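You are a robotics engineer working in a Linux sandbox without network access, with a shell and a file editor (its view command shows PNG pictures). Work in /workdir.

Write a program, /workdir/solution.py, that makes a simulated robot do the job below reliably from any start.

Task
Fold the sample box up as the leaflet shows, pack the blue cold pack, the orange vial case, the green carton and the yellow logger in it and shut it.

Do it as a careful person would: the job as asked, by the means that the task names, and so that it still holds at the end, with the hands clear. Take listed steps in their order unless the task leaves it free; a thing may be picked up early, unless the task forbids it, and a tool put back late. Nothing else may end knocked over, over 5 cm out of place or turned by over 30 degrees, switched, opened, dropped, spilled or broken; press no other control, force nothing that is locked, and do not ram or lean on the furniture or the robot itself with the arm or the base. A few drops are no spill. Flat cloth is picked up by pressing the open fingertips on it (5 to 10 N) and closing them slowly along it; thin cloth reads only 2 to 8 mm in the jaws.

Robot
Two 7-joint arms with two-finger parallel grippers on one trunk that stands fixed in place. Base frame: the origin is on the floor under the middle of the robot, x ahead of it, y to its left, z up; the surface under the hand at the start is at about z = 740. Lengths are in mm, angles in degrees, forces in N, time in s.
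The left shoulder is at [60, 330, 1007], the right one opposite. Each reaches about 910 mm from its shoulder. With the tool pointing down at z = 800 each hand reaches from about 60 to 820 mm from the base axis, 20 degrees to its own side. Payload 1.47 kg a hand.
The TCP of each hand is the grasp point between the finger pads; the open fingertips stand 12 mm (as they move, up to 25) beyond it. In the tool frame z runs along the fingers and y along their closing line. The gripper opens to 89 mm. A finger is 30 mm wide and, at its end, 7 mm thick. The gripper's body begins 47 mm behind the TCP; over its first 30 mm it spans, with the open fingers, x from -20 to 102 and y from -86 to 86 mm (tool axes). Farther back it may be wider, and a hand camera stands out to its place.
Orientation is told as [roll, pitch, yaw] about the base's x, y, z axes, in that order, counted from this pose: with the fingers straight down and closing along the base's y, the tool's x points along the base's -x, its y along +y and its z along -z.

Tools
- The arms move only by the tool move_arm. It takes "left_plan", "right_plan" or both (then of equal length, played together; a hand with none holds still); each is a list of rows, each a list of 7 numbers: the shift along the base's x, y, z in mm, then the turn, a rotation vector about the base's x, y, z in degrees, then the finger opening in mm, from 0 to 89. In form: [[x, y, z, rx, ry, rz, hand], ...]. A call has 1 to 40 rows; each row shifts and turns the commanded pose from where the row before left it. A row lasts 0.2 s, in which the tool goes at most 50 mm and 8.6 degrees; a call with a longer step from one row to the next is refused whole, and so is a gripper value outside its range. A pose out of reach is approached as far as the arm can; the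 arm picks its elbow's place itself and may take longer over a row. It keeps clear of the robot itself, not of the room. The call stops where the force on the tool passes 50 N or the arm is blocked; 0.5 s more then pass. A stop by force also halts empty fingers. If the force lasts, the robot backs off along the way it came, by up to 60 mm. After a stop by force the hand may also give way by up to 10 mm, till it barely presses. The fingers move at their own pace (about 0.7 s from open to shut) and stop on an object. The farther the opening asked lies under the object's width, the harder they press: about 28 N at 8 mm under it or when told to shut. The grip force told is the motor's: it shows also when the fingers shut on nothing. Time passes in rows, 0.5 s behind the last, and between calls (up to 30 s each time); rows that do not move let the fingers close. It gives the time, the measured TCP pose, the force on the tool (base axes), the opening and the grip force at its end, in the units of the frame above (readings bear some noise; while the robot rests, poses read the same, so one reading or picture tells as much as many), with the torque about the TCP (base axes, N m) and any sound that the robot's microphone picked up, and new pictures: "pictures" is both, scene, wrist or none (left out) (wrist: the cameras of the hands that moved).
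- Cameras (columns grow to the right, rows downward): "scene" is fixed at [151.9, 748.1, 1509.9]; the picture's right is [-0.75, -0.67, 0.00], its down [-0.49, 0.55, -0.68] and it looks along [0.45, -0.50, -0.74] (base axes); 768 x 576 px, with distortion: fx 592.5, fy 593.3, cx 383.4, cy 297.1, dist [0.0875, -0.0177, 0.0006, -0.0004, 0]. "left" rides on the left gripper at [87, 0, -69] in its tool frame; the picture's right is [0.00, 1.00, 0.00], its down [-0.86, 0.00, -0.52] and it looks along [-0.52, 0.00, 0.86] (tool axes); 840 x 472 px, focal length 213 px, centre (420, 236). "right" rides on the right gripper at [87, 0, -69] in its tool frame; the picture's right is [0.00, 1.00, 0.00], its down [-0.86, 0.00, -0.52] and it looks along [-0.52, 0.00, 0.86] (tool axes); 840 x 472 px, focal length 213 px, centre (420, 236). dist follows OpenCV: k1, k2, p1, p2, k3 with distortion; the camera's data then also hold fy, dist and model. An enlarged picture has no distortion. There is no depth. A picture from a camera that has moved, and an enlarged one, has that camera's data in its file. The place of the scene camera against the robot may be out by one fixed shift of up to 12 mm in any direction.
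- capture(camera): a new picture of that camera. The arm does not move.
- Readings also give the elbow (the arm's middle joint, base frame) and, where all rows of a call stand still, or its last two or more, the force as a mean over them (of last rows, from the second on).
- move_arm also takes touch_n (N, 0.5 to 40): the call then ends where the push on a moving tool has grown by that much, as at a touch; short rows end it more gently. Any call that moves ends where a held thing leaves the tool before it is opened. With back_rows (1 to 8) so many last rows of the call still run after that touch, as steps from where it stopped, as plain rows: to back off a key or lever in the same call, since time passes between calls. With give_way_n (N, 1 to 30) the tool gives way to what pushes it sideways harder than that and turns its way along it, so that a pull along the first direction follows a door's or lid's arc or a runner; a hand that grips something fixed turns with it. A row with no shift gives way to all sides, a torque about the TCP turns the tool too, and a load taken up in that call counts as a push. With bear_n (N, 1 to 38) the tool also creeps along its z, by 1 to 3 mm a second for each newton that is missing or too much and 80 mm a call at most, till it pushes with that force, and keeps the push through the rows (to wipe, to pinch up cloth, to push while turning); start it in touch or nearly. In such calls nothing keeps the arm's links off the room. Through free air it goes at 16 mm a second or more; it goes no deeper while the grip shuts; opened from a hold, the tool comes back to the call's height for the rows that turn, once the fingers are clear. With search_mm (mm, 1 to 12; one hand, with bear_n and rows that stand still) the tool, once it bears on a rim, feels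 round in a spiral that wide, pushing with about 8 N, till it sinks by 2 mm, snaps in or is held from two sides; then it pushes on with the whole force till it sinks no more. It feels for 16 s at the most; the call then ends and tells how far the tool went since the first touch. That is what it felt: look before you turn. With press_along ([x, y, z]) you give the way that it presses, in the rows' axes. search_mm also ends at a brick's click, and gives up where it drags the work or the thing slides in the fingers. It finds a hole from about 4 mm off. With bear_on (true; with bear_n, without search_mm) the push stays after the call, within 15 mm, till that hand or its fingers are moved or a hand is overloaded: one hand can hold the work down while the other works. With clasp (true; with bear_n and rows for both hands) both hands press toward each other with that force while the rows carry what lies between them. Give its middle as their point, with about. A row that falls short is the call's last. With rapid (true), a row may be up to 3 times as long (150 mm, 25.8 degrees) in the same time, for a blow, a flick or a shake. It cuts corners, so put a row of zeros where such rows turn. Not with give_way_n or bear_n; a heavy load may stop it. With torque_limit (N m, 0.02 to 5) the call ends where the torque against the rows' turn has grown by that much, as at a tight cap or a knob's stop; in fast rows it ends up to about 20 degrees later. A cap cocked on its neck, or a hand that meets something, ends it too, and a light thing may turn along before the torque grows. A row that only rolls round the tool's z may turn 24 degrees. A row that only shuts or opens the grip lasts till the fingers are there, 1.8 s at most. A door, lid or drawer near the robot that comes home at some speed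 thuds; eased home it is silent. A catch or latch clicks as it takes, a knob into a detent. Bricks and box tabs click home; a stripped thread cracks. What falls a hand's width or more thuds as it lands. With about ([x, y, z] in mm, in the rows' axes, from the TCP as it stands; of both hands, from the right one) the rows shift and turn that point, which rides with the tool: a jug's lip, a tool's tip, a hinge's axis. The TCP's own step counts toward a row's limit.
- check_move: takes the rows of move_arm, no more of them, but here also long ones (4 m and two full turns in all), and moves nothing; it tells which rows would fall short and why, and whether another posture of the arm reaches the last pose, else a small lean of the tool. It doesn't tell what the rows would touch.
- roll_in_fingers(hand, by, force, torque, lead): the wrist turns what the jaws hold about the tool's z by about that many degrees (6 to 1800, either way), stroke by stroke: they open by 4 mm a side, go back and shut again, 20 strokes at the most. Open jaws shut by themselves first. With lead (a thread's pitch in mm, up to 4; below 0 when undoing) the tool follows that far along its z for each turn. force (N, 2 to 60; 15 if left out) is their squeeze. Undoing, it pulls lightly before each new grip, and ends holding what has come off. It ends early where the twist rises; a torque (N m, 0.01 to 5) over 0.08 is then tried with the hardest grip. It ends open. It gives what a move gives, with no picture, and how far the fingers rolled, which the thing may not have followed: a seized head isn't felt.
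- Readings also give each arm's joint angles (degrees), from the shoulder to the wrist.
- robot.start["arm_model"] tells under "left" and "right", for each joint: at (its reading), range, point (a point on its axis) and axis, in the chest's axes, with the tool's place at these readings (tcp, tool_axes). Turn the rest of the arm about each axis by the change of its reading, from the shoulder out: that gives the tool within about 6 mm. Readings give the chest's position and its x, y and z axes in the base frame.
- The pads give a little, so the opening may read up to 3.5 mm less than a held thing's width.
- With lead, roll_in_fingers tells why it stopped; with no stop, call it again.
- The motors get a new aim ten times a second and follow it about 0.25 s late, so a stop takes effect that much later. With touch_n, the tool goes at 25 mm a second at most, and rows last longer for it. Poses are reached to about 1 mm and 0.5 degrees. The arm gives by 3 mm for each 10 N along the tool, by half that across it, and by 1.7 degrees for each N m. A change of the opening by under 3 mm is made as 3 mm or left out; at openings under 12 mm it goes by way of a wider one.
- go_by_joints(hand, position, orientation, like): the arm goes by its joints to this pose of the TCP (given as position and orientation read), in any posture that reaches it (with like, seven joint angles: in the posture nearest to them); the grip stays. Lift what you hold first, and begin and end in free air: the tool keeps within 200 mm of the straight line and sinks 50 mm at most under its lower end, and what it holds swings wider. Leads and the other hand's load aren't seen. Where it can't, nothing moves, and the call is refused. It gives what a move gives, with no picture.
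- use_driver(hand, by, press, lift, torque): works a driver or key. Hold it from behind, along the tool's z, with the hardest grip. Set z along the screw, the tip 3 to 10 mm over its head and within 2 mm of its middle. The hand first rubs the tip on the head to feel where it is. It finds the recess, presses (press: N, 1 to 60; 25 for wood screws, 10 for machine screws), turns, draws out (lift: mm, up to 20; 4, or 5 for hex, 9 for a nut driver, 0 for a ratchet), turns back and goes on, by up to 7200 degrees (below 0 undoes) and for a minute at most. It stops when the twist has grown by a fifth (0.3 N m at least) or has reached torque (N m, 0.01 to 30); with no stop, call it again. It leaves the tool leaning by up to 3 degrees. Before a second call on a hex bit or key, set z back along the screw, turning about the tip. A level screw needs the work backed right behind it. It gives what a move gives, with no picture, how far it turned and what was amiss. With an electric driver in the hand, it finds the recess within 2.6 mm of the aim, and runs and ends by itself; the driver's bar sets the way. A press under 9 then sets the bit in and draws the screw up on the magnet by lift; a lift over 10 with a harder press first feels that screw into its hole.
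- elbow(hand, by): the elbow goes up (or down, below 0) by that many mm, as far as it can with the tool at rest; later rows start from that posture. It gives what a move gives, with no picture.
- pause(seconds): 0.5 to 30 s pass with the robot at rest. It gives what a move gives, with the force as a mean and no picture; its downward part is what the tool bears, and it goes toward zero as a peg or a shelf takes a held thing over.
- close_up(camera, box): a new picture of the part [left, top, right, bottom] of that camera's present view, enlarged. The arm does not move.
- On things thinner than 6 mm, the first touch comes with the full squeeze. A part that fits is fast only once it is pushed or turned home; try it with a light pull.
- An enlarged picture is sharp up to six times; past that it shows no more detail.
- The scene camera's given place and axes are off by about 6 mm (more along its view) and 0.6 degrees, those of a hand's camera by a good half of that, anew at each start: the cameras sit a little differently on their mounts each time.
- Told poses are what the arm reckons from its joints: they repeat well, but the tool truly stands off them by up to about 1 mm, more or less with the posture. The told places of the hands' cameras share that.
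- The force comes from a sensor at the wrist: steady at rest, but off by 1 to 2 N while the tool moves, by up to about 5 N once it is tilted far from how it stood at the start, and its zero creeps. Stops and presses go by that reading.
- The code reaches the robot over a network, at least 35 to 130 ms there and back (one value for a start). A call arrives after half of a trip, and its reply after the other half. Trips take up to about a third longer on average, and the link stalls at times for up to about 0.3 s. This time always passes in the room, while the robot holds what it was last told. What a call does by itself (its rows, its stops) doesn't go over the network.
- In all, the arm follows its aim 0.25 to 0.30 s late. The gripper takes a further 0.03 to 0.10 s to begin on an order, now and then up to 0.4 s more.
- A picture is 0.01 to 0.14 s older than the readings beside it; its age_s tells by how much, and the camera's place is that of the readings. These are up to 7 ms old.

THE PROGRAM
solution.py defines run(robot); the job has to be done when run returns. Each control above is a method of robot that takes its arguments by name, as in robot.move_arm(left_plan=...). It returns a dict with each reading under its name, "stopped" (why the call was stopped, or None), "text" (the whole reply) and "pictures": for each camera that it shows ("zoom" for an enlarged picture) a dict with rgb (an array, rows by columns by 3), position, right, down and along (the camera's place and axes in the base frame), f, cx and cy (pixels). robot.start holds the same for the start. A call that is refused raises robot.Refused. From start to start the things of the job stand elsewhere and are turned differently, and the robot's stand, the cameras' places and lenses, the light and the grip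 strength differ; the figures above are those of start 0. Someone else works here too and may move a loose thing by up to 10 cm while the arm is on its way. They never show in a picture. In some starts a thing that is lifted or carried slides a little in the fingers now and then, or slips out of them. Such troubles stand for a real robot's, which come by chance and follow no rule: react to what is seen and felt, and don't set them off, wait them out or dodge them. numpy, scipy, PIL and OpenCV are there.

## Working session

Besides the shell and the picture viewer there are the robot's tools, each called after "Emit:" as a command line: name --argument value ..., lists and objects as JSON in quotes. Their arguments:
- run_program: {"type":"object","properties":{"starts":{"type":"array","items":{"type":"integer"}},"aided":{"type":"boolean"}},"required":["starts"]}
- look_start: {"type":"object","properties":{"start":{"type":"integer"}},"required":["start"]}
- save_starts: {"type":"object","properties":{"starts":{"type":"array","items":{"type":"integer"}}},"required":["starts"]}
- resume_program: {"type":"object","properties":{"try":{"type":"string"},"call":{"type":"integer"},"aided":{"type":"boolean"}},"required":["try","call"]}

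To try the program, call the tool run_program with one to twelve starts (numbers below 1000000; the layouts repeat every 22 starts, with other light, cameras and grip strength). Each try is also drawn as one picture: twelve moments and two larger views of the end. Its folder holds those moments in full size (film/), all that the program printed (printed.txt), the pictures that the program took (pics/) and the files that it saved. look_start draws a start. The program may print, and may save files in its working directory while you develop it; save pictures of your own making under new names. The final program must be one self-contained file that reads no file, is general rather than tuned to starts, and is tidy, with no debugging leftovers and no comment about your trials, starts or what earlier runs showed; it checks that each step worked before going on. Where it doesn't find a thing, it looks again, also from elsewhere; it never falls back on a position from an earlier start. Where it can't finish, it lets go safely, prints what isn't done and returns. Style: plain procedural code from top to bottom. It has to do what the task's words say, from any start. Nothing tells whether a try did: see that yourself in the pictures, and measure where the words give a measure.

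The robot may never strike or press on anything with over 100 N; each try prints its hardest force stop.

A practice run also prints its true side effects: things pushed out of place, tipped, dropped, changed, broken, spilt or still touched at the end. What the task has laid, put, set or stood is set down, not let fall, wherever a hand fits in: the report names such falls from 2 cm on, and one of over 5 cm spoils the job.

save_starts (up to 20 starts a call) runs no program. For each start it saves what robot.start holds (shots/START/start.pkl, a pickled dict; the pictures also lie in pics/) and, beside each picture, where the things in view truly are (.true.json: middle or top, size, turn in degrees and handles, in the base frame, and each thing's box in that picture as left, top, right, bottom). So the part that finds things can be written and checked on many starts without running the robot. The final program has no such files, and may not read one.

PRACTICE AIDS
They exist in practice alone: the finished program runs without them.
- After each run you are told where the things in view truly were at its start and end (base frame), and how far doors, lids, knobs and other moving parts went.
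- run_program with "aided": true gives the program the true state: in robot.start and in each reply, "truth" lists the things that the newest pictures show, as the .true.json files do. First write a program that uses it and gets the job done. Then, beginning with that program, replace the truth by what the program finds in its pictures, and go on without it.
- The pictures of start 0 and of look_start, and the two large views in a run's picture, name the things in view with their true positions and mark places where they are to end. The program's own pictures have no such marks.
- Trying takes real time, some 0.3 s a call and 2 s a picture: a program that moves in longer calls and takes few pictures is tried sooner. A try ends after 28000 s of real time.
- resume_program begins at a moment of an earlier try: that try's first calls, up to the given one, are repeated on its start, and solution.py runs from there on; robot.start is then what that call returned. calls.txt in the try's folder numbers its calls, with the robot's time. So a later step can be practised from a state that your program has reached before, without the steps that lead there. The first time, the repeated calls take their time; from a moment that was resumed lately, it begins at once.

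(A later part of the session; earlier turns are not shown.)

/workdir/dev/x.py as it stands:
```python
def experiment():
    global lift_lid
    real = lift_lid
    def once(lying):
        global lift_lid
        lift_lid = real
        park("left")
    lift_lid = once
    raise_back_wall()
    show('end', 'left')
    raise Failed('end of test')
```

```bash
cd /workdir && cat dev/p4_fold.py
```

```text
# ---------------------------------------------------------------- folding

ACROSS, ALONG = np.array([1.0, 0.0]), np.array([0.0, 1.0])
OTHER = {"left": "right", "right": "left"}
GIVE = 0.6  # mm that a fingertip yields sideways for each newton


def holder(hand, u, v, lean=25, turned=0):
    """Pose of a shut hand that is about to hold the card down, leaning away from the other hand."""
    return box_pose((u, v, 22), CAMERA_OUT[hand] + turned, 0, lean * unit(90 * SIDE[hand] + turned))


def hold(hand, pose):
    """Press the card on the table. The push is slanted to make up for the way the arm bends under it."""
    slant = 0.3 * unit(heading(SHOULDER[hand] - pose[:2])) * (stretch(hand, pose) / REACH) ** 2
    approach(hand, pose, height=130)
    for newtons in (31, 28, 25):
        touched = touch(hand, (0, 0, -24), 4)
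        if touched and not move(hand, still=4, bear_n=newtons, bear_on=True, press_along=[*slant, -1]):
            return
        rise(hand, pose[2] - TABLE)
    raise Failed("the card could not be held down")


def flap(name, crease, inward, length, yaw, spring=1.5, most=173, curl=0.04):
    """A panel to be folded.

    It pushes back on the finger with `spring` N at least, can go over by `most` degrees,
    and gets shorter by `curl` mm for each degree that it is lifted by its edge.
    """
    return SimpleNamespace(name=name, crease=np.array(crease, float), inward=np.array(inward, float), length=length,
                           yaw=yaw, spring=spring, most=most, curl=curl)


def flap_pose(part, out, z, opening, tilt):
    """Pose with the working pad's edge `out` mm outside the crease and z above the table."""
    return box_pose((*(part.crease - out * part.inward), z), part.yaw, opening, -tilt * part.inward, -part.inward)


def flap_contact(part, angle):
    """Where the pad's edge stands (out, z) to hold the flap at that angle."""
    cos, sin = unit(angle)
    below = np.interp(angle, [45, 90], [10, 14])
    if angle <= 90:
        return part.length * cos + np.interp(angle, [45, 90], [-5, 0]), max(1.0, part.length * sin - below)
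    radius = part.length - below
    return radius * cos + 1.5 * sin, 1.5 + radius * sin - 1.5 * cos


def pry(hand, part):
    """Lift a flat flap by the pad's friction on its edge, far enough for it to stay off the table."""
    def push():
        felt = force(hand) - free
        return -felt @ inward - 0.35 * max(0.0, felt[2]) * (measured(hand)[2] < TABLE + 16)

    for attempt in range(10):
        squeeze, low = 13.5 + 0.5 * min(attempt, 4), (0.5, 0.0, 1.1)[attempt % 3]
        approach(hand, flap_pose(part, part.length + 6, 6, 89, 3), *state.loose & {part.name}, height=105)
        if attempt and state.folds[part.name] > 14:
            return
        move(hand, still=2)
        inward, free, held_at = box_axes() @ [*part.inward, 0], force(hand), measured(OTHER[hand])[:2]
        way = [flap_pose(part, part.length + out, z, 89, 3) for out, z in ((6, low), (0, low), (-5, low - 1))]
        move(hand, *way, step=3, still=3)
        for _ in range(3):
            if 1.5 < push() < squeeze - 1.2:
                further = GIVE * (squeeze - push()) * inward
                move(hand, shifted(state.aim[hand], *further), loaded=True, step=3, still=3)
        if push() < 2:
            continue
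        angles = 44 * np.linspace(0, 1, 11) ** 1.5
        radii = part.length - GIVE * squeeze - part.curl * angles
        arc = [shifted(state.aim[hand], *((radii[0] - radius * cos) * inward + [0, 0, (radius + 3) * sin]))
               for radius, cos, sin in zip(radii, *unit(angles))]
        move(hand, *arc, loaded=True, still=3)
        lifted = push() > 1.8
        move(hand, shifted(state.aim[hand], *(-40 * inward)), loaded=True, step=12)
        state.box = state.box + [*(measured(OTHER[hand])[:2] - held_at), 0]
        state.loose.add(part.name)
        if lifted:
            state.folds[part.name] = 15.0
            return
    raise Failed("the %s would not come off the table" % part.name)


def push_up(hand, part, angle):
    """Push a flap over to the angle, prying it off the table first if need be; returns the way back."""
    angles = np.linspace(10, angle, int(angle / 6))
    for _ in range(3):
        if state.folds[part.name] < 8:
            pry(hand, part)
        way = [flap_pose(part, *flap_contact(part, a), 60 if a < 70 else 30, 5) for a in angles]
        outside = flap_pose(part, part.length + 8, 30, 60, 5)
        if np.linalg.norm(measured(hand)[:2] - outside[:2]) > 55 or measured(hand)[2] > TABLE + 100:
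            travel(hand, outside, height=105)
        glide(hand, outside, still=2)
        free = force(hand)
        glide(hand, shifted(outside, z=-28.5), *way, still=2)
        if np.linalg.norm(force(hand) - free) >= part.spring:
            return [pose for pose, a in zip(way, angles) if a >= 0.5 * angle][::-2]
        state.folds[part.name] = 0.0
    raise Failed("the %s slips off the finger" % part.name)


def set_fold(hand, part, angle, seconds, least, stand):
    """Fold the flap to the angle and keep it there, so that its crease sets before it springs back.

    That is done again, further and longer, till the flap is seen from `stand` to rest at `least` degrees or more.
    """
    riders = [name for name, panel in PANELS.items() if panel.parent == part.name]
    for _ in range(4):
        back = push_up(hand, part, angle)
        wait(seconds)
        glide(hand, *back, shifted(back[-1], z=60), loaded=True)
        state.folds[part.name] = 0.57 * angle - 2
        state.loose.update(riders)
        travel(hand, box_pose(stand, part.yaw, 89))
        look_at_box(hand, part.name, *riders)
        if state.folds[part.name] >= least:
            return
        angle, seconds = min(part.most, angle + 2 + 1.5 * (least - state.folds[part.name])), min(30, 1.5 * seconds)
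    raise Failed("the %s keeps springing back" % part.name)


def side_wall(sign, facing=1):
    return flap(FLANK[sign] + " side", (101.5 * sign, 20 * facing), -sign * ACROSS, 52.5, 180 + 90 * facing)


def carry_box(hand, *places):
    """Slide the box, pinched by a wall, through the places (x, y, yaw)."""
    start, was = shifted(measured(hand), z=1.5), state.box
    stops = [was, *places]
    way = [carried_along(start, was, place) for first, last in zip(stops, stops[1:])
           for place in np.linspace(first, last, 2 + int(abs(last[2] - first[2]) / 4))[1:]]
    glide(hand, *way, step=20)
    state.box = np.array(places[-1], float)


def work_places():
    """The blank's way to where both hands reach all of it; one that lies the wrong way round is swung about first."""
    edge = state.top[:, 0].min()
    x = np.clip(edge + 85, 525, 550)
    y = np.interp(x, [525, 550], [232, 212])
    swing = [(max(500, edge + 60), y, yaw) for yaw in (state.box[2], 0) if state.box[2] > 60]
    return [np.array(place, float) for place in (*swing, (x, y, 0))]


def clear_the_way():
    places = work_places()
    taken = swept([state.box, *places], 6) | swept(places[-1:] * 2, 40)
    for item in sorted(THINGS, key=lambda each: each.at[1]):
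        put_aside(item, taken)


def stands_at(place):
    return np.linalg.norm(state.box[:2] - place[:2]) < 35 and abs(wrap(state.box[2] - place[2])) < 10


def slide_blank():
    """Stand the nearer side up where the blank lies and slide the blank by it, unless someone has just moved it."""
    was, facing = state.box, 1 if state.box[2] < 90 else -1
    turned = 90 * (facing - 1) - 0.5 * wrap(state.box[2], 180)
    short = np.clip(stretch("right", holder("right", 0, -50 * facing, turned=turned)) - REACH, 0, 35)
    hold("right", holder("right", -short * facing, -50 * facing, turned=turned))
    part = side_wall(-facing, facing)
    travel("left", flap_pose(part, part.length, 110, 89, 0))
    look_at_box("left")
    if not stands_at(was):
        park("right")
        return
    push_up("left", part, 90)
    glide("left", box_pose((*part.crease, 30), part.yaw, 10), loaded=True)
    grip("left", 0)
    state.folds[part.name] = 55.0
    park("right")
    carry_box("left", *work_places())
    glide("left", box_pose((*(part.crease - 22 * part.inward), 30), part.yaw, 64), step=6, still=2)
    travel("left", box_pose((0, 60, 130), 270, 89))
    look_at_box("left", part.name)


def bring_to_work_place():
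    for _ in range(4):
        clear_the_way()
        slide_blank()
        if stands_at(work_places()[-1]):
            return
        park("left")
    raise Failed("the blank could not be slid to its place")


def raise_sides():
    hold("right", holder("right", 0, -50))
    for sign in FLANK:
        set_fold("left", side_wall(sign), 164.5 + 1.5 * sign, 10, 87, (0, 50, 110))
        state.folds[FLANK[sign] + " front ear"] = state.folds[FLANK[sign] + " back ear"]


def sweep_ear(hand, sign, angle):
    """Sweep an ear from that angle round its crease with the inner finger, then squeeze it toward its wall."""
    end = SIDE[hand]

    def pose(u, v, opening, z=10.0):
        return box_pose((sign * u, end * v, z), CAMERA_OUT[hand], opening, 15 * end * ALONG, -sign * ACROSS)

    folds = np.linspace(np.clip(angle - 35, -110, -40), -10, 6)
    behind = [pose(114.5 - 46 * sin, 66 + 46 * cos, 20) for cos, sin in map(unit, folds)]
    way = []
    for fold in np.linspace(0, 120, 11):
        cos, sin = unit(fold)
        u = 102.5 - 44 * sin + np.interp(fold, [0, 70, 110], [14, 7, -3])
        way.append(pose(u, 93 + 44 * cos, max(20, 5 * np.ceil((126 - u) / 5))))
    squeeze = [pose(103 - opening, v, opening) for opening, v in ((32, 58), (24, 52), (20, 50))]
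    travel(hand, shifted(behind[0], z=60))
    glide(hand, *behind, *way, *squeeze, still=2)
    wait(3)
    clear = pose(70, 98, 60)
    glide(hand, way[-1], way[-3], clear, shifted(clear, z=80), loaded=True)


def fold_two_ears(hand):
    """The left hand does the back ears and the right hand the front ears, till neither is seen to stand out."""
    ears = {"%s %s ear" % (FLANK[sign], END[SIDE[hand]]): sign for sign in (1, -1)}
    for _ in range(7):
        travel(hand, box_pose((0, 80 * SIDE[hand], 120), CAMERA_OUT[hand], 89))
        look_at_box(hand, *ears)
        name = next((name for name in ears if state.folds[name] < 60), None)
        if name is None:
            state.folds.update(dict.fromkeys(ears, 90.0))
            state.loose -= set(ears)
            return
        sweep_ear(hand, ears[name], state.folds[name])
        state.folds[name] = 90.0
    raise Failed("the %s would not stay in" % name)


def fold_ears():
    fold_two_ears("left")
    park("right")
    hold("left", holder("left", 0, 58, lean=12))
    fold_two_ears("right")


def roll_inner_wall(part):
    """The leading finger rolls the inner wall over the ears while the other comes to back the front wall."""
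    outline = np.array([[0, 0], [7, 0], [13, 11]]) @ turn(0, 0, 25)[:2, :2].T

    def leading(crease, angle, radius):
        along, normal = unit(180 - angle), unit(270 - angle)
        v, z = crease + radius * along + (1.5 + np.max(-outline @ normal)) * normal
        return box_pose((0, v, z), -180, 55, -25 * ALONG, ALONG)

    rising = [leading(np.array([-81.5, 1.5]), angle, 92) for angle in np.linspace(35, 90, 8)]
    curling = [leading(np.array([-80.0, 54.5]), angle, 39) for angle in np.linspace(100, 180, 9)]
    travel("right", shifted(rising[0], *(box_axes() @ [0, -25, 0])), height=150)
    glide("right", *rising, *curling)
    for z, opening, tilt in ((36, 45, 25), (33, 41, 12), (31, 36, 0), (23, 30, 0), (12, 29, 0)):
        move("right", flap_pose(part, 1, z, opening, tilt), loaded=True, step=4)
    for attempt in range(4):
        for out, z, opening in ((1, -attempt, 26), (1, 8, 18), (-3.5, 8, 0)):
            move("right", flap_pose(part, out, z, opening, 0), loaded=True, step=4, still=2)
        if state.now["right_grip_width"] < 13:
            grip("right", 22)
            return
    raise Failed("the inner wall would not go home")


def press_tabs_home():
    """Stroke the pinched wall down to lead the tabs into their slots, then press on its top, till they click."""
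    for _ in range(4):
        glide("right", box_pose((0, -78, 34), -180, 22))
        grip("right", 0)
        move("right", still=6, bear_n=26, press_along=[0, 0, -1])
        move("right", shifted(measured("right"), z=14))
        grip("right", 30)
        rise("right", 105)
        glide("right", box_pose((0, -77, 72), -180, 0), still=2)
        touch("right", (0, 0, -22), 4)
        move("right", still=6, bear_n=28, press_along=[0, 0, -1])
        rise("right", 125)
        if state.clicked:
            return
        grip("right", 22)
    raise Failed("the tabs would not click into their slots")


def close_front():
    part = flap("front wall", (0, -81.5), ALONG, 111, -180, spring=0, most=92, curl=0.2)
    set_fold("right", part, 92, 10, 26, (0, -100, 140))
    state.clicked = False
    roll_inner_wall(part)
    press_tabs_home()
    state.loose.clear()
    state.folds.update(dict.fromkeys(("near side", "far side", "front wall", "wall top", "inner wall"), 90.0))
    park("left")
    look_at_tray()


def slide_tray():
    """Slide the tray by its front wall to where the right hand reaches the lid, unless it stands there."""
    place = work_places()[-1] - [0, 120, 0]
    for _ in range(4):
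        if stands_at(place):
            return
        travel("right", box_pose((0, -78, 30), -180, 40))
        grip("right", 0)
        carry_box("right", place)
        grip("right", 40)
        look_at_tray()
    raise Failed("the tray could not be slid to its place")


def lid_wing(sign, v):
    return flap(FLANK[sign] + " wing", (97 * sign, v), -sign * ACROSS, 44, 270)


def fold_wings_and_flap():
    """The right hand holds the lid down while the left one creases its three flaps."""
    slide_tray()
    hold("right", holder("right", 0, 168))
    for sign in FLANK:
        pry("left", lid_wing(sign, 215))
        set_fold("left", lid_wing(sign, 245), 170, 8, 89, (0, 270, 110))
    set_fold("left", flap("flap", (0, 288), -ALONG, 42, 180), 120, 3, 50, (0, 265, 110))
    park("right")
```

```bash
cd /workdir && cat dev/p1_core.py
```

```text
"""Fold the sample box, pack its four things and shut it.

The hands' cameras fit a model of the creased blank to its outline and find the things by colour and shape.
One hand holds the card while the other folds it in the leaflet's order; STEPS, at the end, lists the job.

Box frame: u across the blank, v toward the lid, z up from the table; origin in the middle of the base.
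The box's place is (x, y, yaw); a fold is the angle by which a panel is turned up against its parent.
A pose is (x, y, z, yaw, lean_x, lean_y, opening); the lean tells where the wrist stands off the vertical.
"""
import re
from itertools import product
from types import SimpleNamespace

import cv2
import numpy as np
from scipy.optimize import least_squares
from scipy.spatial.transform import Rotation

DOWN = np.diag([-1.0, 1.0, -1.0])
SIDE = {"left": 1, "right": -1}
SHOULDER = {"left": np.array([60.0, 330.0]), "right": np.array([60.0, -330.0])}
CAMERA_OUT = {"left": 270, "right": -270}  # yaw that turns a hand's camera away from the other hand
PARKING = {"left": (450.0, 500.0), "right": (480.0, -150.0)}
REACH = 708.0  # mm from shoulder to wrist that the arm is asked for at most
TABLE = 740.0

state = SimpleNamespace(
    robot=None,
    now={},  # the latest readings
    aim={},  # each hand's last commanded pose
    clicked=False,  # whether a click has been heard
    carried=None,  # the thing in the right hand
    gain={},  # each camera's colour balance
    mount={hand: np.zeros(6) for hand in SIDE},  # each camera's shift and turn off its told place
    top=None,  # outline of the table
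    free=None,  # map of where the table is bare
    box=None,  # the box's place
    folds={},  # each panel's fold
    loose=set())  # the panels that are creased but not held in place


class Failed(Exception):
    """A step could not be done."""


# ---------------------------------------------------------------- geometry

def turn(x, y, z):
    return Rotation.from_rotvec([x, y, z], degrees=True).as_matrix()


def unit(angle):
    return np.array([np.cos(np.radians(angle)), np.sin(np.radians(angle))])


def heading(vector):
    return np.degrees(np.arctan2(vector[1], vector[0]))


def wrap(angle, period=360):
    return (angle + period / 2) % period - period / 2


def axes(pose):
    return turn(-pose[5], pose[4], 0) @ turn(0, 0, pose[3]) @ DOWN


def tip_length(opening):
    return np.interp(opening, [0, 20, 45, 60, 70, 89], [25, 25, 23, 20.5, 18, 12])


def tip_pose(point, yaw, opening, lean=(0, 0), finger=None):
    """Pose with the fingertips' middle at point, or the pad edge of the finger lying toward `finger`."""
    pose = np.array([0, 0, 0, yaw, *lean, opening], float)
    tool = axes(pose)
    across = 0 if finger is None else np.sign(tool[:2, 1] @ finger) * opening / 2
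    pose[:3] = point - tool @ [0, across, tip_length(opening)]
    return pose


def box_axes():
    return turn(0, 0, state.box[2])


def box_point(u, v, z):
    return np.array([*state.box[:2], TABLE]) + box_axes() @ [u, v, z]


def in_box(points):
    """(u, v) of points given in the base frame."""
    return (points[..., :2] - state.box[:2]) @ box_axes()[:2, :2]


def box_pose(point, yaw, opening, lean=(0, 0), finger=None):
    """tip_pose with everything given in the box frame."""
    flat = box_axes()[:2, :2]
    return tip_pose(box_point(*point), yaw + state.box[2], opening, flat @ lean,
                    None if finger is None else flat @ finger)


def shifted(pose, x=0.0, y=0.0, z=0.0):
    return pose + [x, y, z, 0, 0, 0, 0]


def opened(pose, opening):
    return np.array([*pose[:6], opening])


def at_least(pose, height):
    return shifted(pose, z=max(0.0, TABLE + height - pose[2]))


def carried_along(pose, was, now):
    """The pose that stands to the box at `now` as this one did at `was`."""
    spin = turn(0, 0, now[2] - was[2])[:2, :2]
    spot = spin @ (pose[:2] - was[:2]) + now[:2]
    return np.array([*spot, pose[2], pose[3] + now[2] - was[2], *(spin @ pose[4:6]), pose[6]])


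def stretch(hand, pose):
    """How far the wrist stands from the shoulder."""
    return np.linalg.norm(pose[:3] - 272 * axes(pose)[:, 2] - [*SHOULDER[hand], 1007])


def within_reach(hand, pose):
    """The pose, leant about its fingertips toward the shoulder if the arm is too short for it."""
    tip = pose[:3] + tip_length(pose[6]) * axes(pose)[:, 2]
    toward = unit(heading(SHOULDER[hand] - pose[:2]))
    for extra in range(30):
        leant = tip_pose(tip, pose[3], pose[6], pose[4:6] + extra * toward)
        if stretch(hand, leant) < REACH + 8:
            break
    return leant


# ---------------------------------------------------------------- moving

def note(reply):
    state.now.update(reply)
    state.clicked |= bool(re.search(r"heard:.*click", reply.get("text", "")))
    return reply


def measured(hand):
    """The hand's pose as read; its yaw is counted on as the wrist is wound."""
    position = np.array(state.now[hand + "_position"])
    tool = Rotation.from_euler("xyz", state.now[hand + "_orientation"], degrees=True).as_matrix()
    lean = np.degrees(np.arccos(min(1, tool[2, 2]))) * unit(heading(tool[:2, 2]))
    yaw = heading((turn(lean[1], -lean[0], 0) @ tool)[:2, 0])
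    wound = SIDE[hand] * (state.now[hand + "_joint angles"][6] + 180) + heading(position[:2] - SHOULDER[hand])
    opening = state.aim[hand][6] if hand in state.aim else round(state.now[hand + "_grip_width"])
    return np.array([*position, wound + wrap(yaw - wound), *lean, opening])


def force(hand):
    return np.array(state.now[hand + "_ft_force"])


def move(hand, *poses, step=45.0, loaded=False, still=0, **options):
    """Go through the poses; returns why the arm stopped early, if it did.

    With loaded, the way starts at the last aim, so that a push is kept up. The robot also halts
    when card that was only pressed or pushed leaves the fingers; from there the way is taken up again.
    """
    last = state.aim[hand] if loaded else measured(hand)
    poses = [within_reach(hand, pose) for pose in poses]
    rows, ahead = [], []
    for index, pose in enumerate(poses):
        change = pose - last
        swing = abs(change[3]) + np.hypot(*change[4:6])
        count = int(max(1, np.ceil(np.linalg.norm(change[:3]) / step), np.ceil(swing / 8)))
        for goal in np.linspace(last, pose, count + 1)[1:]:
            spin = Rotation.from_matrix(axes(goal) @ axes(last).T).as_rotvec(degrees=True)
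            rows.append([*map(float, goal[:3] - last[:3]), *map(float, spin), float(pose[6])])
            ahead.append(poses[index:])
            last = goal
    rows += [[0.0] * 6 + [float(last[6])]] * still
    state.aim[hand] = last
    for first in range(0, len(rows), 40):
        reply = note(state.robot.move_arm(**{hand + "_plan": rows[first:first + 40]}, **options))
        why = reply["stopped"] or ("out of reach" if "out of reach" in reply["text"] else None)
        if why:
            state.aim[hand] = measured(hand)
            row = re.search(r"row (\d+)", why)
            if row and "held thing" in why and state.carried is None:
                rest = ahead[first + int(row[1]) - 1:]
                return move(hand, *(rest[0] if rest else [last]), step=step, still=still, **options)
            return why
    return None


def touch(hand, way, newtons=2.0, step=1.5):
    """Creep along way until the tool meets something; tells whether it did."""
    return move(hand, shifted(measured(hand), *way), step=step, touch_n=newtons) is not None


def grip(hand, opening, loaded=False):
    move(hand, opened(state.aim[hand] if loaded else measured(hand), opening), loaded=loaded)


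def glide(hand, *poses, **options):
    """A move through free air."""
    if move(hand, *poses, **options):
        raise Failed("the %s arm was stopped on its way" % hand)


def rise(hand, height):
    glide(hand, at_least(measured(hand), height))


def travel(hand, pose, height=110.0):
    """Go up, over and down to the pose."""
    start = measured(hand)
    height = max(height, min(start[2], pose[2]) - TABLE)
    glide(hand, *[at_least(end, height) for end in (start, pose) if end[2] < TABLE + height - 1], pose)


def park(hand):
    pose = measured(hand)
    travel(hand, tip_pose(np.array([*PARKING[hand], TABLE + 200]), pose[3], pose[6]), height=130)


def unfold_arm(hand, pose):
    """Bring the arm to a pose in free air, elbow up and in line with the hand."""
    bearing = heading(pose[:2] - SHOULDER[hand])
    like = [-SIDE[hand] * bearing, 20, 0, 100, 0, 60, SIDE[hand] * (pose[3] - bearing) - 180]
    orientation = Rotation.from_matrix(axes(pose) @ DOWN).as_euler("xyz", degrees=True)
    note(state.robot.go_by_joints(hand=hand, position=pose[:3].tolist(), orientation=orientation.tolist(),
                                  like=[float(angle) for angle in like]))
    state.aim[hand] = measured(hand)


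def wait(seconds):
    note(state.robot.pause(seconds=seconds))
```

```bash
cd /workdir && cat dev/dbg.py && cat dev/logs.sh && cat dev/res.py && ls runs 2>/dev/null | tail; ls
```

```text
# ================================================================ DEV ONLY
import json, pickle, time, traceback, sys
np.set_printoptions(precision=1, suppress=True, linewidth=200)
LOG = open('log.txt', 'w')
def log(*a): print(*a, file=LOG, flush=True)
TR = {}
NC = [0]
SAVED = open('looks.pkl', 'wb')
STATES = open('states.pkl', 'wb')
_note = note
def note(reply):
    NC[0] += 1
    for t in reply.get('truth', []) or []: TR[t['name']] = t
    for l in reply.get('text', '').split('\n'):
        if any(w in l.lower() for w in ('click', 'thud', 'sound', 'crack')): log('    SOUND', NC[0] - 1, l[:100])
    st = reply.get('stopped')
    if st and 'changed' not in st: log('    STOP', NC[0] - 1, st[:140])
    extra = [l for l in reply.get('text', '').split('\n') if not re.match(r'(left|right|chest)[_ ](pos|ori|ft_|tor|grip|fing|joint|elbow|axes|mean|still)|t: |taken|stop|heard|$', l)]
    if extra and NC[0] > 1 and 'stopped' in reply and not st: log('    TEXT', NC[0] - 1, ' | '.join(extra)[:200])
    return _note(reply)
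_move = move
def move(hand, *poses, **k):
    far = max([stretch(hand, p) for p in poses], default=0)
    if far > 716: log(f'    FAR {NC[0]} {hand} {far:.0f}', [x.name for x in traceback.extract_stack()[-4:-1]])
    r = _move(hand, *poses, **k)
    f = sys._getframe(1)
    if f.f_code.co_name == 'pry' and k.get('still') == 3 and (k.get('step') is None or len(poses) > 1):
        L = f.f_locals; part = L['part']; t = tipb(hand, -part.inward); F = L['free'] - force(hand)
        log(f"    pry{L['attempt']} {short(part.name)} #{NC[0]-1} out{(part.crease - t[:2]) @ part.inward:.1f} z{t[2]:.1f} push{F @ L['inward']:.1f} up{F[2]:.1f}", [f"{x['now']:.0f}" for n, x in fresh().items() if n == tname(part.name)])
    if VERBOSE and (k.get('bear_on') or f.f_code.co_name == 'pry' and k.get('still') == 3):
        h = hand if k.get('bear_on') else OTHER[hand]
        log(f"      {f.f_code.co_name} holder tip{tipb(h)} F{box_axes().T @ force(h)} g{state.now[h + '_grip_width']:.0f}")
    return r
VERBOSE = False
def short(n): return n.replace('sample box ', '').replace('left ', 'N').replace('right ', 'F').replace('near ', 'N').replace('far ', 'F').replace('back ', 'b').replace('front ', 'f').replace('lid ', '').replace(' wall', '').replace('side', 'S').replace('wing', 'W').replace('ear', 'E').replace('wall', '')
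def tname(n): return 'sample box ' + n.replace('near ', 'left ').replace('far ', 'right ').replace('wing', 'lid wing').replace('flap', 'lid flap')
def fresh(): return {t['name']: t for t in state.now.get('truth', []) or []}
def tbox():
    b = TR['sample box']; yaw = b['yaw']
    ax = [t['axis'] for n, t in fresh().items() if n.endswith(('back wall', 'front wall', 'left side', 'right side'))]
    if ax: yaw += np.mean([wrap(heading(a) - yaw, 90) for a in ax]) * 0.7
    return np.array([*b['centre'][:2], yaw])
def tipb(h, finger=None):
    p = measured(h); p[6] = state.now[h + '_grip_width']; R = axes(p)
    a = 0 if finger is None else np.sign(R[:2, 1] @ (box_axes()[:2, :2] @ finger)) * p[6] / 2
    return box_axes().T @ (p[:3] + R @ [0, a, tip_length(p[6])] - box_point(0, 0, 0))
def angles(): return ' '.join(f"{short(n)}{t['now']:.0f}" for n, t in sorted(TR.items()) if 'now' in t and abs(t['now']) > 0.6)
def show(tag, h=None, finger=None, J=False):
    s = ''
    if h: s = f"{h[0]} tip{tipb(h, finger)} F{box_axes().T @ force(h)} g{state.now[h+'_grip_width']:.0f}" + (str(np.array(state.now[h + '_joint angles']).round().astype(int)) if J else '')
    log(f"#{NC[0]-1} t{state.now['t']:.0f}", tag, s, angles())
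def snap(cam): return take_view(cam)
_take_view = take_view
def take_view(hand):
    v = _take_view(hand)
    pickle.dump(dict(call=NC[0] - 1, hand=hand, truth=fresh(), box=state.box, folds=dict(state.folds), loose=set(state.loose), mount=dict(state.mount), top=state.top, aim={h: a.copy() for h, a in state.aim.items()}, things=[(t.at, t.packed) for t in THINGS]), SAVED); SAVED.flush()
    return v
_box_agrees = box_agrees; LASTBAD = [0]
def box_agrees(view, box, folds, gaps):
    ok = _box_agrees(view, box, folds, gaps)
    if state.box is not None and not (not ok and LASTBAD[0] == NC[0]):
        if not ok: LASTBAD[0] = NC[0]
        e = ''
        if 'sample box' in fresh():
            d = box - tbox(); d[2] = wrap(d[2]); e = f"err{d}"
        e += ' ' + ' '.join(f"{short(n)}{folds[n]:.0f}" + (f"/{fresh()[tname(n)]['now']:.0f}" if tname(n) in fresh() else '') for n in sorted(state.loose))
        log(f"  look#{NC[0]-1} {view.hand[0]} {'ok' if ok else 'BAD'} n{np.sum(abs(gaps) < 1.5)}/{len(gaps)} a{np.round(misfit(view, box, folds)).astype(int)} {e}")
    return ok
def tr_item(item, at):
    t = fresh().get(item.name)
    if t is None: return ''
    e = '' if at is None else f"err{np.r_[at[:2] - t['centre'][:2], wrap(at[2] - t['yaw'] - 90 * (item.name[0] == 'y'), 180), at[3] + 740 - t['centre'][2]]}"
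    return e + f" true uv{in_box(np.array(t['centre'])).round()} z{t['foot_top_z'][0] - 740:.0f}..{t['foot_top_z'][1] - 740:.0f} tilt{t['tilt']}"
_sight = sight
def sight(view, item):
    at = _sight(view, item)
    if state.folds.get('front wall') or at is None or view.eye[2] < TABLE + 215:
        log(f"  sight#{NC[0]-1} {item.name[0]}", at if at is None else at[:3], tr_item(item, at))
    return at
_best = best_fit; FITS = []
def best_fit(fits, most):
    FITS[:] = [round(f[0], 1) for f in fits]; return _best(fits, most)
_study = study
def study(item, spot):
    at = _study(item, spot)
    log(f"  study#{NC[0]-1} {item.name[0]}", at if at is None else np.r_[in_box(at), at[2:]].round(), np.array(FITS), tr_item(item, at))
    return at
_take = take
def take(item, pose, width):
    if not is_flat(item) or abs(pose[6] - width - 13) > .1 or width != item.size[1] or clearance(item, pose) < 8:
        log(f"  take#{NC[0]-1} {item.name[0]} w{width:.0f} g{pose[6]:.0f} uv{in_box(pose)} tipz{pose[2] - 740 - tip_length(width):.0f} yaw{pose[3]:.0f} lean{pose[4:6]} clear{clearance(item, pose):.1f}")
    return _take(item, pose, width)
SC = []
def zoom(P=(0, 0, 20), r=130):
    if not SC: SC.append(state.robot.start['pictures'].get('scene') or note(state.robot.capture(camera='scene'))['pictures']['scene'])
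    c = SC[0]; d = box_point(*P) - np.array(c['position']); z = d @ c['along']
    x = c['cx'] + c['f'] * (d @ c['right']) / z; y = c['cy'] + c['f'] * (d @ c['down']) / z; w = r * c['f'] / z
    note(state.robot.close_up(camera='scene', box=[int(max(0, x - w * 4 / 3)), int(max(0, y - w)), int(min(768, x + w * 4 / 3)), int(min(576, y + w))]))
def traced(name, hand=None):
    f = globals()[name]
    def g(*a, **k):
        r = f(*a, **k)
        h = hand or next((x for x in a if isinstance(x, str) and x in SIDE), None)
        show(name + ' ' + ' '.join(short(x.name) for x in a if hasattr(x, 'name')), h)
        return r
    globals()[name] = g
for _n in ('pry', 'push_up', 'hold'): traced(_n)
for _n in ('roll_inner_wall',): traced(_n, 'right')
_holds = holds
def holds(item):
    w, f = state.now['right_grip_width'], state.now['right_finger_force']; t = tipb('right')
    ok = _holds(item)
    if not ok: log(f"  LOST {item.name[0]} #{NC[0]-1} in {sys._getframe(1).f_code.co_name} w{w:.1f} f{f:.1f} tip{t}")
    return ok
_slide = slide_in_fingers
def slide_in_fingers(item):
    r = _slide(item); t = fresh().get(item.name)
    log(f"  slid {item.name[0]} {r:.1f}", t and f"true{(t['centre'][:2] - measured('right')[:2]) @ axes(measured('right'))[:2, 0]:.1f} z{t['foot_top_z'][0] - 740:.0f} tilt{t['tilt']}")
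    return r
_well = lies_well
def lies_well(item):
    ok = _well(item)
    log(f"  {'well' if ok else 'ASKEW'} {item.name[0]} off{in_box(item.at) - item.place} yaw{wrap(item.at[2] - state.box[2], 180):.1f}")
    return ok
def stepped(i, name, f):
    def g():
        keep = {k: v for k, v in vars(state).items() if k not in ('robot', 'now', 'carried')}
        pickle.dump(dict(step=i, call=NC[0] - 1, state=keep, things=[(t.at, t.packed) for t in THINGS], TR=TR), STATES); STATES.flush()
        t0 = time.time()
        try: f()
        except Exception as e:
            log('FAILED', ' < '.join(f"{x.name}:{x.lineno}" for x in traceback.extract_tb(e.__traceback__)[::-1] if x.name != 'g'), e); raise
        log(f"#{NC[0]-1} t{state.now['t']:.0f} == {i} box{state.box}", angles() if i in (2, 5, 6, 8) else '')
    return g
STEPS[:] = [(n, stepped(i, n, f)) for i, (n, f) in enumerate(STEPS)]
# sh dev/logs.sh RUN [pattern to keep]: condensed logs of all starts of a run
for d in /workdir/runs/$1*; do echo "--- $(basename $d)"; grep -v "held thing left\|FAR" $d/log.txt | grep -E "${2:-.}" | sed -e 's/  */ /g' -e 's/(the readings.*//' -e 's/; the commanded.*//' | cut -c1-170; grep -v '^truly' $d/printed.txt | tail -n 3 | cut -c1-200; done
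# python3 dev/res.py RUN STEP [LOOKCALL]: build a solution.py that resumes at that step (or, at a look, runs experiment() of dev/x.py, then the steps after STEP)
import sys,glob,pickle,subprocess,zlib
d=sorted(glob.glob(f'/workdir/runs/{sys.argv[1]}*'))[-1]; f=open(d+'/states.pkl','rb')
while True:
    h=pickle.load(f)
    if h['step']==int(sys.argv[2]): break
extra=''
if len(sys.argv)>3 and sys.argv[3]!='x':
    f=open(d+'/looks.pkl','rb')
    while True:
        l=pickle.load(f)
        if l['call']==int(sys.argv[3]): break
    h['state'].update({k:l[k] for k in('box','folds','loose','mount','aim') if k in l}); h['things']=l.get('things',h['things']); h['call']=l['call']; h['TR'].update(l['truth'])
if len(sys.argv)>3:
    extra=open('/workdir/dev/x.py').read()+f"\nSTEPS[{h['step']}] = ('experiment', stepped({h['step']}, 'experiment', experiment))\n"
subprocess.run(['sh','/workdir/dev/mk.sh'])
s=open('/workdir/solution.py').read().replace("bytes.fromhex(RESUME)","__import__('zlib').decompress(bytes.fromhex(%r))"%zlib.compress(pickle.dumps(h)).hex())
open('/workdir/solution.py','w').write(s+extra); print(d.split('/')[-1],'call',h['call'])
074_start103
074_start104
074_start105
074_start106
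074_start107
074_start110
074_start111
074_start112
074_start117
074_start99
dev
pics
runs
shots
solution.py
start0
tmp
```

```bash
cd /workdir && cat dev/p2_vision.py
```

```text
# ---------------------------------------------------------------- the blank and the things

def blank_panels():
    """name: (parent, a point of the crease, the way out from the crease, outline), all in the flat blank."""
    def strip(v0, half0, v1, half1):
        return [(-half0, v0), (half0, v0), (half1, v1), (-half1, v1)]

    panels = {"base": (None, (0, 0), (0, 1), strip(-81.5, 101.5, 81.5, 101.5)),
              "front wall": ("base", (0, -81.5), (0, -1), strip(-81.5, 103, -134.5, 103)),
              "wall top": ("front wall", (0, -134.5), (0, -1), strip(-134.5, 103, -141.5, 103)),
              "inner wall": ("wall top", (0, -141.5), (0, -1), strip(-141.5, 98.5, -192.5, 95.5)),
              "back wall": ("base", (0, 81.5), (0, 1), strip(81.5, 101.5, 134.5, 101.5)),
              "lid": ("back wall", (0, 134.5), (0, 1), strip(134.5, 97, 288, 97)),
              "flap": ("lid", (0, 288), (0, 1), strip(288, 92, 330, 80))}
    side = np.array([(101.5, -76.5), (154, -76.5), (154, 76.5), (101.5, 76.5)])
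    ear = np.array([(104.5, 76.5), (152, 76.5), (152, 116.5), (142, 137.5), (104.5, 137.5)])
    wing = np.array([(97, 139), (118, 152), (132, 169), (141, 191), (141, 262.5), (97, 279.5)])
    for sign, name in FLANK.items():
        panels[name + " side"] = ("base", (101.5 * sign, 0), (sign, 0), side * [sign, 1])
        panels[name + " wing"] = ("lid", (97 * sign, 0), (sign, 0), wing * [sign, 1])
        for end, which in END.items():
            panels["%s %s ear" % (name, which)] = (name + " side", (0, 78 * end), (0, end), ear * [sign, end])
    return {name: SimpleNamespace(parent=parent, crease=np.array([*crease, 0.0]), axis=np.cross([*out, 0], [0, 0, 1]),
                                  outline=np.c_[outline, np.zeros(len(outline))])
            for name, (parent, crease, out, outline) in panels.items()}


def thing(name, size, place, squeeze, *colours):
    """A thing to be packed at `place` in the tray, gripped by `squeeze` mm under its width.

    Each colour tells from log(red / green) and log(blue / green) which pixels may show it; a second one is for glare.
    """
    return SimpleNamespace(name=name, size=np.array(size, float), place=np.array(place, float), squeeze=squeeze,
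                           colours=colours, at=None, packed=False, gripped=0.0, misses=0)


FLANK, END = {-1: "near", 1: "far"}, {-1: "front", 1: "back"}
PANELS = blank_panels()
THINGS = [thing("blue cold pack", (85, 50, 20), (-41, 30), 7,
                lambda red, blue: (blue - red > 0.33) & (blue > 0.08)),
          thing("orange vial case", (80, 40, 22), (43, -28), 7,
                lambda red, blue: red > 0.22 + 0.3 * abs(blue)),
          thing("green carton", (75, 35, 22), (-42, -31), 4,
                lambda red, blue: (red < -0.36) & (blue < -0.2),
                lambda red, blue: (red < -0.265) & (blue < -0.14)),
          thing("yellow logger", (62, 34, 18), (45, 35), 7,
                lambda red, blue: (red > 0) & (blue < np.minimum(-0.44, -0.16 - 2 * red)))]


def panel_frames(box, folds):
    """Each panel's (rotation, shift) from the flat blank into the base frame."""
    frames = {None: (turn(0, 0, box[2]), np.array([*box[:2], TABLE + 1.5]))}
    for name, part in PANELS.items():
        rotation, shift = frames[part.parent]
        if folds.get(name):
            fold = turn(*(part.axis * folds[name]))
            rotation, shift = rotation @ fold, shift + rotation @ (part.crease - fold @ part.crease)
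        frames[name] = rotation, shift
    return frames


def placed(frame, points):
    return points @ frame[0].T + frame[1]


# ---------------------------------------------------------------- pictures

MAP_CORNER, MAP_SIZE = np.array([100.0, -700.0]), np.array([900, 1500])


def take_view(hand):
    """A new picture of the hand's camera as colour ratios, balanced on the green table.

    The first guess at the balance comes from the grey gripper, till the camera has had a good sight of the table.
    """
    picture = note(state.robot.capture(camera=hand))["pictures"][hand]
    rgb = cv2.GaussianBlur(picture["rgb"].astype(np.float32), (0, 0), 0.7) + 3
    gain = state.gain.get(hand, 130 / np.median(rgb[425:465, 300:540], axis=(0, 1)))
    rgb *= gain
    rgb[390:] = 1
    red, blue, lit = np.log(rgb[..., 0] / rgb[..., 1]), np.log(rgb[..., 2] / rgb[..., 1]), rgb.max(axis=2) > 45
    greenish = lit & (abs(red + 0.19) < 0.11) & (abs(blue + 0.11) < 0.16)
    if greenish.mean() > 0.02:
        red, blue = red - np.median(red[greenish]) - 0.19, blue - np.median(blue[greenish]) - 0.15
    if greenish.mean() > 0.08:
        state.gain.setdefault(hand, gain * 120 * np.exp([-0.19, 0, -0.15]) / np.median(rgb[greenish], axis=0))
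    return SimpleNamespace(hand=hand, red=red, blue=blue, lit=lit, tinted=rgb.max(axis=2) > 25, tan=red - 0.5 * blue,
                           table=lit & (abs(red + 0.19) < 0.09) & (abs(blue + 0.15) < 0.1),
                           white=(rgb[..., 1] > 135) & (abs(red) < 0.1) & (abs(blue) < 0.12),
                           eye=np.array(picture["position"], float), f=picture["f"],
                           axes=np.array([picture[key] for key in ("right", "down", "along")], float),
                           centre=np.array([picture["cx"], picture["cy"]]) - 0.5)


def camera(view):
    """Place and axes of the view's camera, put right by what is known of its mount."""
    mount = state.mount[view.hand]
    return view.eye + mount[:3] @ view.axes, turn(*mount[3:]) @ view.axes


def project(view, points):
    eye, frame = camera(view)
    seen = (points - eye) @ frame.T
    return view.centre + view.f * seen[..., :2] / np.maximum(seen[..., 2:], 1e-3)


def on_plane(view, pixels, height=0.0):
    """Where the pixels' rays meet a level plane that high above the table."""
    eye, frame = camera(view)
    rays = (pixels - view.centre) / view.f @ frame[:2] + frame[2]
    return eye[:2] + rays[..., :2] * (TABLE + height - eye[2]) / np.minimum(rays[..., 2:], -1e-3)


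def sample(image, pixels):
    pixels = np.clip(pixels, -9, 9999).astype(np.float32)
    return cv2.remap(image.astype(np.float32), pixels[..., 0], pixels[..., 1], cv2.INTER_LINEAR)


def outlines(mask):
    return cv2.findContours(mask, cv2.RETR_EXTERNAL, cv2.CHAIN_APPROX_SIMPLE)[0]


def from_above(view, image, cell):
    """The image laid on the table, as a map with x down its rows."""
    x, y = np.mgrid[:MAP_SIZE[0]:cell, :MAP_SIZE[1]:cell] + MAP_CORNER[:, None, None]
    return sample(image, project(view, np.dstack([x, y, np.full_like(x, TABLE)])))


def card_shadow(view, box, folds, cell):
    """Map of the part of the table that the card hides from the camera."""
    eye = camera(view)[0]
    mask = np.zeros(-(-MAP_SIZE // cell), np.uint8)
    frames = panel_frames(box, folds)
    for name, part in PANELS.items():
        rays = placed(frames[name], part.outline) - eye
        spots = eye[:2] + rays[:, :2] * (TABLE + 1.5 - eye[2]) / np.minimum(rays[:, 2:], -20)
        cv2.fillConvexPoly(mask, np.round((spots - MAP_CORNER)[:, ::-1] * 16 / cell).astype(np.int32), 1, shift=4)
    return mask


# ---------------------------------------------------------------- finding the box

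def rough_fit(view, starts, scanned=()):
    """Move the model, and swing the scanned panels, till it covers the most card and the least table."""
    evidence = from_above(view, (view.lit & (view.tan > 0.24)) - 0.3 * (view.lit & (view.tan < 0.12)) - view.table, 3)

    def score(box, folds):
        return cv2.mean(evidence * card_shadow(view, box, folds, 3))[0]

    def climb(box, folds):
        best = score(box, folds)
        for step in (32, 16, 8, 4, 2):
            while True:
                near = [box + step * sign * way for way in np.diag([1, 1, 0.25]) for sign in (1, -1)]
                scores = [score(other, folds) for other in near]
                if max(scores) <= best + 1e-5:
                    break
                best, box = max(scores), near[int(np.argmax(scores))]
        return best, box

    folds = dict(state.folds)
    for _ in range(2 if scanned else 1):
        starts = [max((climb(np.array(start, float), folds) for start in starts), key=lambda found: found[0])[1]]
        for name in scanned:
            was = state.folds[name]
            angles = np.arange(was + 40, -110 if name.endswith(" ear") else was - 41, -4)
            scores = [score(starts[0], {**folds, name: angle}) - 4e-6 * min(40, abs(angle - was)) for angle in angles]
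            folds[name] = angles[np.argmax(scores)]
    return starts[0], folds


def outline_matches(view, box, folds, reach):
    """For points on the model's silhouette, the card's edge within `reach` pixels across it.

    Returns {panel: (points in the flat blank, edge pixels, edge normals)}.
    """
    frames, mask = panel_frames(box, folds), card_shadow(view, box, folds, 1)
    offsets = np.arange(-reach - 3, reach + 3.1, 0.5)
    matches = {}
    for name, part in PANELS.items():
        def pixels(points):
            return project(view, placed(frames[name], points))

        sides = [np.linspace(a, b, 2 + int(np.linalg.norm(b - a) / 4))
                 for a, b in zip(part.outline, np.roll(part.outline, 1, axis=0))]
        points = np.vstack([side[1:-1] for side in sides])
        along = pixels(np.vstack([side[2:] for side in sides])) - pixels(points)
        normals = along[:, ::-1] * [1, -1] / np.maximum(np.linalg.norm(along, axis=1), 1e-9)[:, None]
        for_out = np.sum(normals * (pixels(points) - pixels(0.9 * points + 0.1 * part.outline.mean(axis=0))), axis=1)
        normals *= np.sign(for_out)[:, None]
        points[:, 2] = 1.5 * np.sign(np.sum(normals * (pixels(points + [0, 0, 1]) - pixels(points)), axis=1))
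        line = pixels(points)[:, None] + offsets[:, None] * normals[:, None]
        outside = on_plane(view, pixels(points) + 3 * normals, 1.5) - MAP_CORNER
        tan, lit = sample(view.tan, line), sample(view.lit, line)
        card_ends = (tan[:, :-12] > 0.24) & (tan[:, 12:] < 0.14) & (lit[:, 12:] > 0.9)
        drop = np.maximum(tan[:, 4:-8] - tan[:, 8:-4], 0) * card_ends
        weight = drop ** 4 * (abs(np.arange(drop.shape[1]) - np.argmax(drop, axis=1)[:, None]) <= 3)
        found = (drop.max(axis=1) > 0.1) & (sample(mask, outside[:, None, ::-1])[:, 0] < 0.5)
        if found.any():
            across = weight[found] @ offsets[6:-6] / weight[found].sum(axis=1)
            matches[name] = points[found], pixels(points[found]) + across[:, None] * normals[found], normals[found]
    return matches


def fine_fit(views, box, folds, calibrated=()):
    """Fit place, folds and the mounts of the calibrated hands' cameras to the card's edges.

    Returns the place, the folds and the edges' misses in pixels.
    """
    names = sorted(state.loose)
    prior = np.array([*box, *[folds[name] for name in names], *np.zeros(6 * len(calibrated))])
    slack = np.array([8, 8, 3] + [5] * len(names) + [3, 3, 3, 0.4, 0.4, 0.4] * len(calibrated))

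    def unpack(values):
        state.mount.update(zip(calibrated, values[3 + len(names):].reshape(-1, 6)))
        return values[:3], {**folds, **dict(zip(names, values[3:]))}

    def gaps(values):
        frames = panel_frames(*unpack(values))
        parts = [np.sum((project(view, placed(frames[name], points)) - edge) * normals, axis=1)
                 for view, found in zip(views, matches) for name, (points, edge, normals) in found.items()]
        return np.concatenate([[], *parts])

    def misses(values, soft):
        gap = gaps(values) / soft
        return np.r_[soft * np.sign(gap) * np.sqrt(np.log1p(gap ** 2)), (values - prior) / slack]

    values = prior
    for reach in (10, 6, 3):
        matches = [outline_matches(view, *unpack(values), reach) for view in views]
        values = least_squares(misses, values, args=(reach / 4,), x_scale=slack, max_nfev=15).x
    return *unpack(values), gaps(values)


def misfit(view, box, folds):
    """Areas (mm2) of table seen where the model has card, and of card seen beside the model.

    The things and the brown drawings on the white leaflet are left out.
    """
    def grown(mask, by):
        return cv2.dilate(mask.astype(np.uint8), np.ones((by, by))) > 0

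    things = np.any([colour(view.red, view.blue) for item in THINGS for colour in item.colours], axis=0)
    elsewhere = ~grown(cv2.medianBlur(things.astype(np.uint8), 5), 19)
    leaflet = np.zeros(things.shape, np.uint8)
    for outline in outlines(cv2.medianBlur(view.white.astype(np.uint8), 5)):
        cv2.fillConvexPoly(leaflet, cv2.convexHull(outline), 1)
    shadow = card_shadow(view, box, folds, 3) > 0
    bare, card = (from_above(view, ~grown(~(mask & elsewhere), 5), 3)
                  for mask in (view.table, view.lit & (view.tan > 0.26) & ~grown(leaflet, 15)))
    return 9 * bare[~grown(~shadow, 7)].sum(), 9 * card[grown(shadow, 19) & ~grown(shadow, 7)].sum()


def box_agrees(view, box, folds, gaps):
    return np.sum(abs(gaps) < 1.5) > max(40, 0.6 * len(gaps)) and max(misfit(view, box, folds)) < 500


def see_box(hand, scanned=()):
    """Bring the model up to date with one picture; tells whether the two agree."""
    view = take_view(hand)
    nearby = [state.box + [*(60 * unit(way)), spin] for way in range(0, 360, 90) for spin in (-15, 15)]
    for starts, swung in (([state.box], scanned), ([state.box], sorted(state.loose)), (nearby, scanned)):
        guess = rough_fit(view, starts, swung)
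        box, folds, gaps = fine_fit([view], *guess)
        if box_agrees(view, box, folds, gaps):
            state.box = box
            state.folds.update({name: folds[name] for name in swung})
            return True
    return False


def look_at_box(hand, *scanned):
    """Find the box and the scanned folds anew: from where the hand is, then from higher up."""
    for _ in range(3):
        if see_box(hand, scanned):
            return
        glide(hand, shifted(measured(hand), z=50))
    raise Failed("the box does not look as it should by now")


def approach(hand, pose, *scanned, height=110.0):
    """Look at the box from above the pose, then go down to where the pose is by that look."""
    was = state.box
    travel(hand, at_least(pose, height), height)
    look_at_box(hand, *scanned)
    travel(hand, carried_along(pose, was, state.box), height)


# ---------------------------------------------------------------- finding the things

def frame_of(at):
    """The axes of a thing lying at (x, y, heading, height of its middle, pitch, roll)."""
    return Rotation.from_euler("ZYX", at[[2, 4, 5]], degrees=True).as_matrix()


def middle_of(at):
    return np.array([at[0], at[1], TABLE + at[3]])


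def corners(item, at, inset=0.0):
    cube = np.mgrid[-0.5:1, -0.5:1, -0.5:1].reshape(3, -1).T * (item.size - 2 * inset)
    return cube @ frame_of(at).T + middle_of(at)


def floor_at(spot):
    """The tray's floor stands above the table by the thickness of the card."""
    return 3.0 * np.all(abs(in_box(spot)) < [100, 80])


def lying_flat(item, spot, angle):
    return np.array([*spot[:2], angle, floor_at(spot) + item.size[2] / 2, 0, 0])


def is_flat(item):
    return item.at is not None and not item.at[4:].any()


def patches(view, item, colour):
    """(place on the table, hull) of each patch of that colour that might be the thing, the biggest first."""
    mask = (colour(view.red, view.blue) & view.tinted).astype(np.uint8)
    mask = cv2.morphologyEx(cv2.medianBlur(mask, 3), cv2.MORPH_CLOSE, np.ones((5, 5)))
    for outline in sorted(outlines(mask), key=cv2.contourArea, reverse=True):
        hull = cv2.convexHull(outline)[:, 0]
        spots = on_plane(view, hull, item.size[2] / 2).astype(np.float32)
        middle = (spots.min(axis=0) + spots.max(axis=0)) / 2
        on_table = cv2.pointPolygonTest(state.top, middle.tolist(), True) > -20
        if on_table and 0.25 < cv2.contourArea(spots) / np.prod(item.size[:2]) < 7:
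            yield middle, hull


def fit_block(item, seen, starts, free):
    """Fit the thing's block to (view, hull) pairs by the first `free` numbers of its place; returns (miss, place)."""
    ways = unit(np.arange(0, 360, 15))
    scales = [(middle_of(starts[0]) - view.eye) @ view.axes[2] / view.f for view, _ in seen]

    def misses(values):
        block = corners(item, np.r_[values[1:], starts[0][free:]], 3)
        gaps = [scale * (np.max(project(view, block) @ ways, axis=0) - np.max(hull @ ways, axis=0))
                for scale, (view, hull) in zip(scales, seen)]
        sunk = max(0.0, TABLE + 1 - block[:, 2].min())
        return np.r_[np.concatenate(gaps) + values[0], values[0] - 2, [sunk] * 4 * (free > 3)]

    fits = [least_squares(misses, [2, *start[:free]], loss="soft_l1", max_nfev=20) for start in starts]
    best = min(fits, key=lambda fit: fit.cost)
    return np.sqrt(np.mean(best.fun ** 2)) + 0.3 * abs(best.x[0] - 2), np.r_[best.x[1:], starts[0][free:]]


def best_fit(fits, most):
    return min((fit for fit in fits if fit[0] < most), key=lambda fit: fit[0], default=(None, None))[1]


def sight(view, item):
    """Where the thing lies, if the view shows it lying flat."""
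    return best_fit([fit_block(item, [(view, hull)], [lying_flat(item, spot, angle) for angle in (0, 60, 120)], 3)
                     for colour in item.colours for spot, hull in patches(view, item, colour)], 2.8)


def views_from(hand, stands):
    """One view from each (x, y, height, yaw), taken only when it is asked for."""
    for x, y, height, yaw in stands:
        travel(hand, tip_pose(np.array([x, y, TABLE + height]), yaw, 89))
        yield take_view(hand)


BLANK_STANDS = [(550, 200, 180, 90), (560, 200, 140, 180), (540, 220, 180, 270)]
THING_STANDS = [(560, -20, 200, -90), (620, -150, 240, -180), (560, -150, 240, -270)]
SPARE_STANDS = [(680, -250, 170, -130), (460, -300, 170, -230), (560, 40, 200, -180), (520, -80, 260, -30)]


def study(item, spot):
    """Make out from three views how the thing at the spot lies, tilted or not; None if it is not there."""
    views = list(views_from("right", [(*(spot + 30 * unit(way) - [32, 0]), 120, -180) for way in (60, 180, 300)]))
    flat = [lying_flat(item, spot, angle) for angle in (0, 60, 120)]
    tilts = [(0, 0), (45, 0), (-45, 0), (0, 45), (0, -45), (0, 90), (85, 0)]
    fits = []
    for colour in item.colours:
        near = [[hull for middle, hull in patches(view, item, colour) if np.linalg.norm(middle - spot) < 70]
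                for view in views]
        seen = [(view, hulls[0]) for view, hulls in zip(views, near) if hulls]
        if len(seen) > 1:
            miss, at = fit_block(item, seen, [start + [0, 0, 0, 15, *tilt] for start in flat for tilt in tilts], 6)
            level = abs(frame_of(at)[2, 2]) > 0.985 and at[3] < flat[0][3] + 9
            fits += [fit_block(item, seen, flat, 3)] + [(miss + 0.6, at)] * (not level)
    return best_fit(fits, 4.0)


def find_thing(item):
    """Search the table and the tray for a patch of the thing's colour that proves to be the thing."""
    for view in views_from("right", THING_STANDS + SPARE_STANDS):
        for spot, _ in [patch for colour in item.colours for patch in patches(view, item, colour)][:2]:
            item.at = study(item, spot)
            if item.at is not None:
                return
    raise Failed("the %s was not found" % item.name)


def map_table(views):
    """Keep a map of where the table is bare, and the outline of the top that the blank lies on."""
    seen = np.max([from_above(view, view.table, 4) for view in views], axis=0) > 0.5
    state.free = cv2.morphologyEx(seen.astype(np.uint8), cv2.MORPH_OPEN, np.ones((5, 5)))
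    blank = cv2.dilate(card_shadow(views[0], state.box, state.folds, 4), np.ones((7, 7)))
    parts = cv2.connectedComponents(state.free | blank)[1]
    cells = np.argwhere(state.free * (parts == parts[blank > 0][0]))
    if len(cells) < 1000:
        raise Failed("the table was not seen")
    state.top = cv2.convexHull((cells * 4 + MAP_CORNER).astype(np.float32))[:, 0]


def survey():
    """See the blank from all sides, which also tells how the cameras sit on their mounts, and find the things."""
    for hand in SIDE:
        unfold_arm(hand, tip_pose(np.array([*PARKING[hand], TABLE + 240]), CAMERA_OUT[hand], 89))
    state.folds = dict.fromkeys(PANELS, 0.0)
    for shift in ([0, 0, 0, 0], [-40, 70, 40, 20], [30, -50, 20, -20]):
        views = list(views_from("left", np.add(BLANK_STANDS, shift)))
        park("left")
        views += views_from("right", np.add(THING_STANDS, shift))
        park("right")
        for view in views[:3]:
            guess = rough_fit(view, [(570, 170, yaw) for yaw in range(-45, 300, 45)])
            box, folds, gaps = fine_fit(views, *guess, calibrated=list(SIDE))
            if all(box_agrees(each, box, folds, gaps) for each in views):
                state.box = np.array([*box[:2], wrap(box[2] - 90) + 90])
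                map_table(views)
                for item in THINGS:
                    item.at = next((at for at in (sight(each, item) for each in views[:2:-1]) if at is not None), None)
                    if item.at is None:
                        find_thing(item)
                return
            state.mount = {hand: np.zeros(6) for hand in SIDE}
    raise Failed("the flat box was not found")
```

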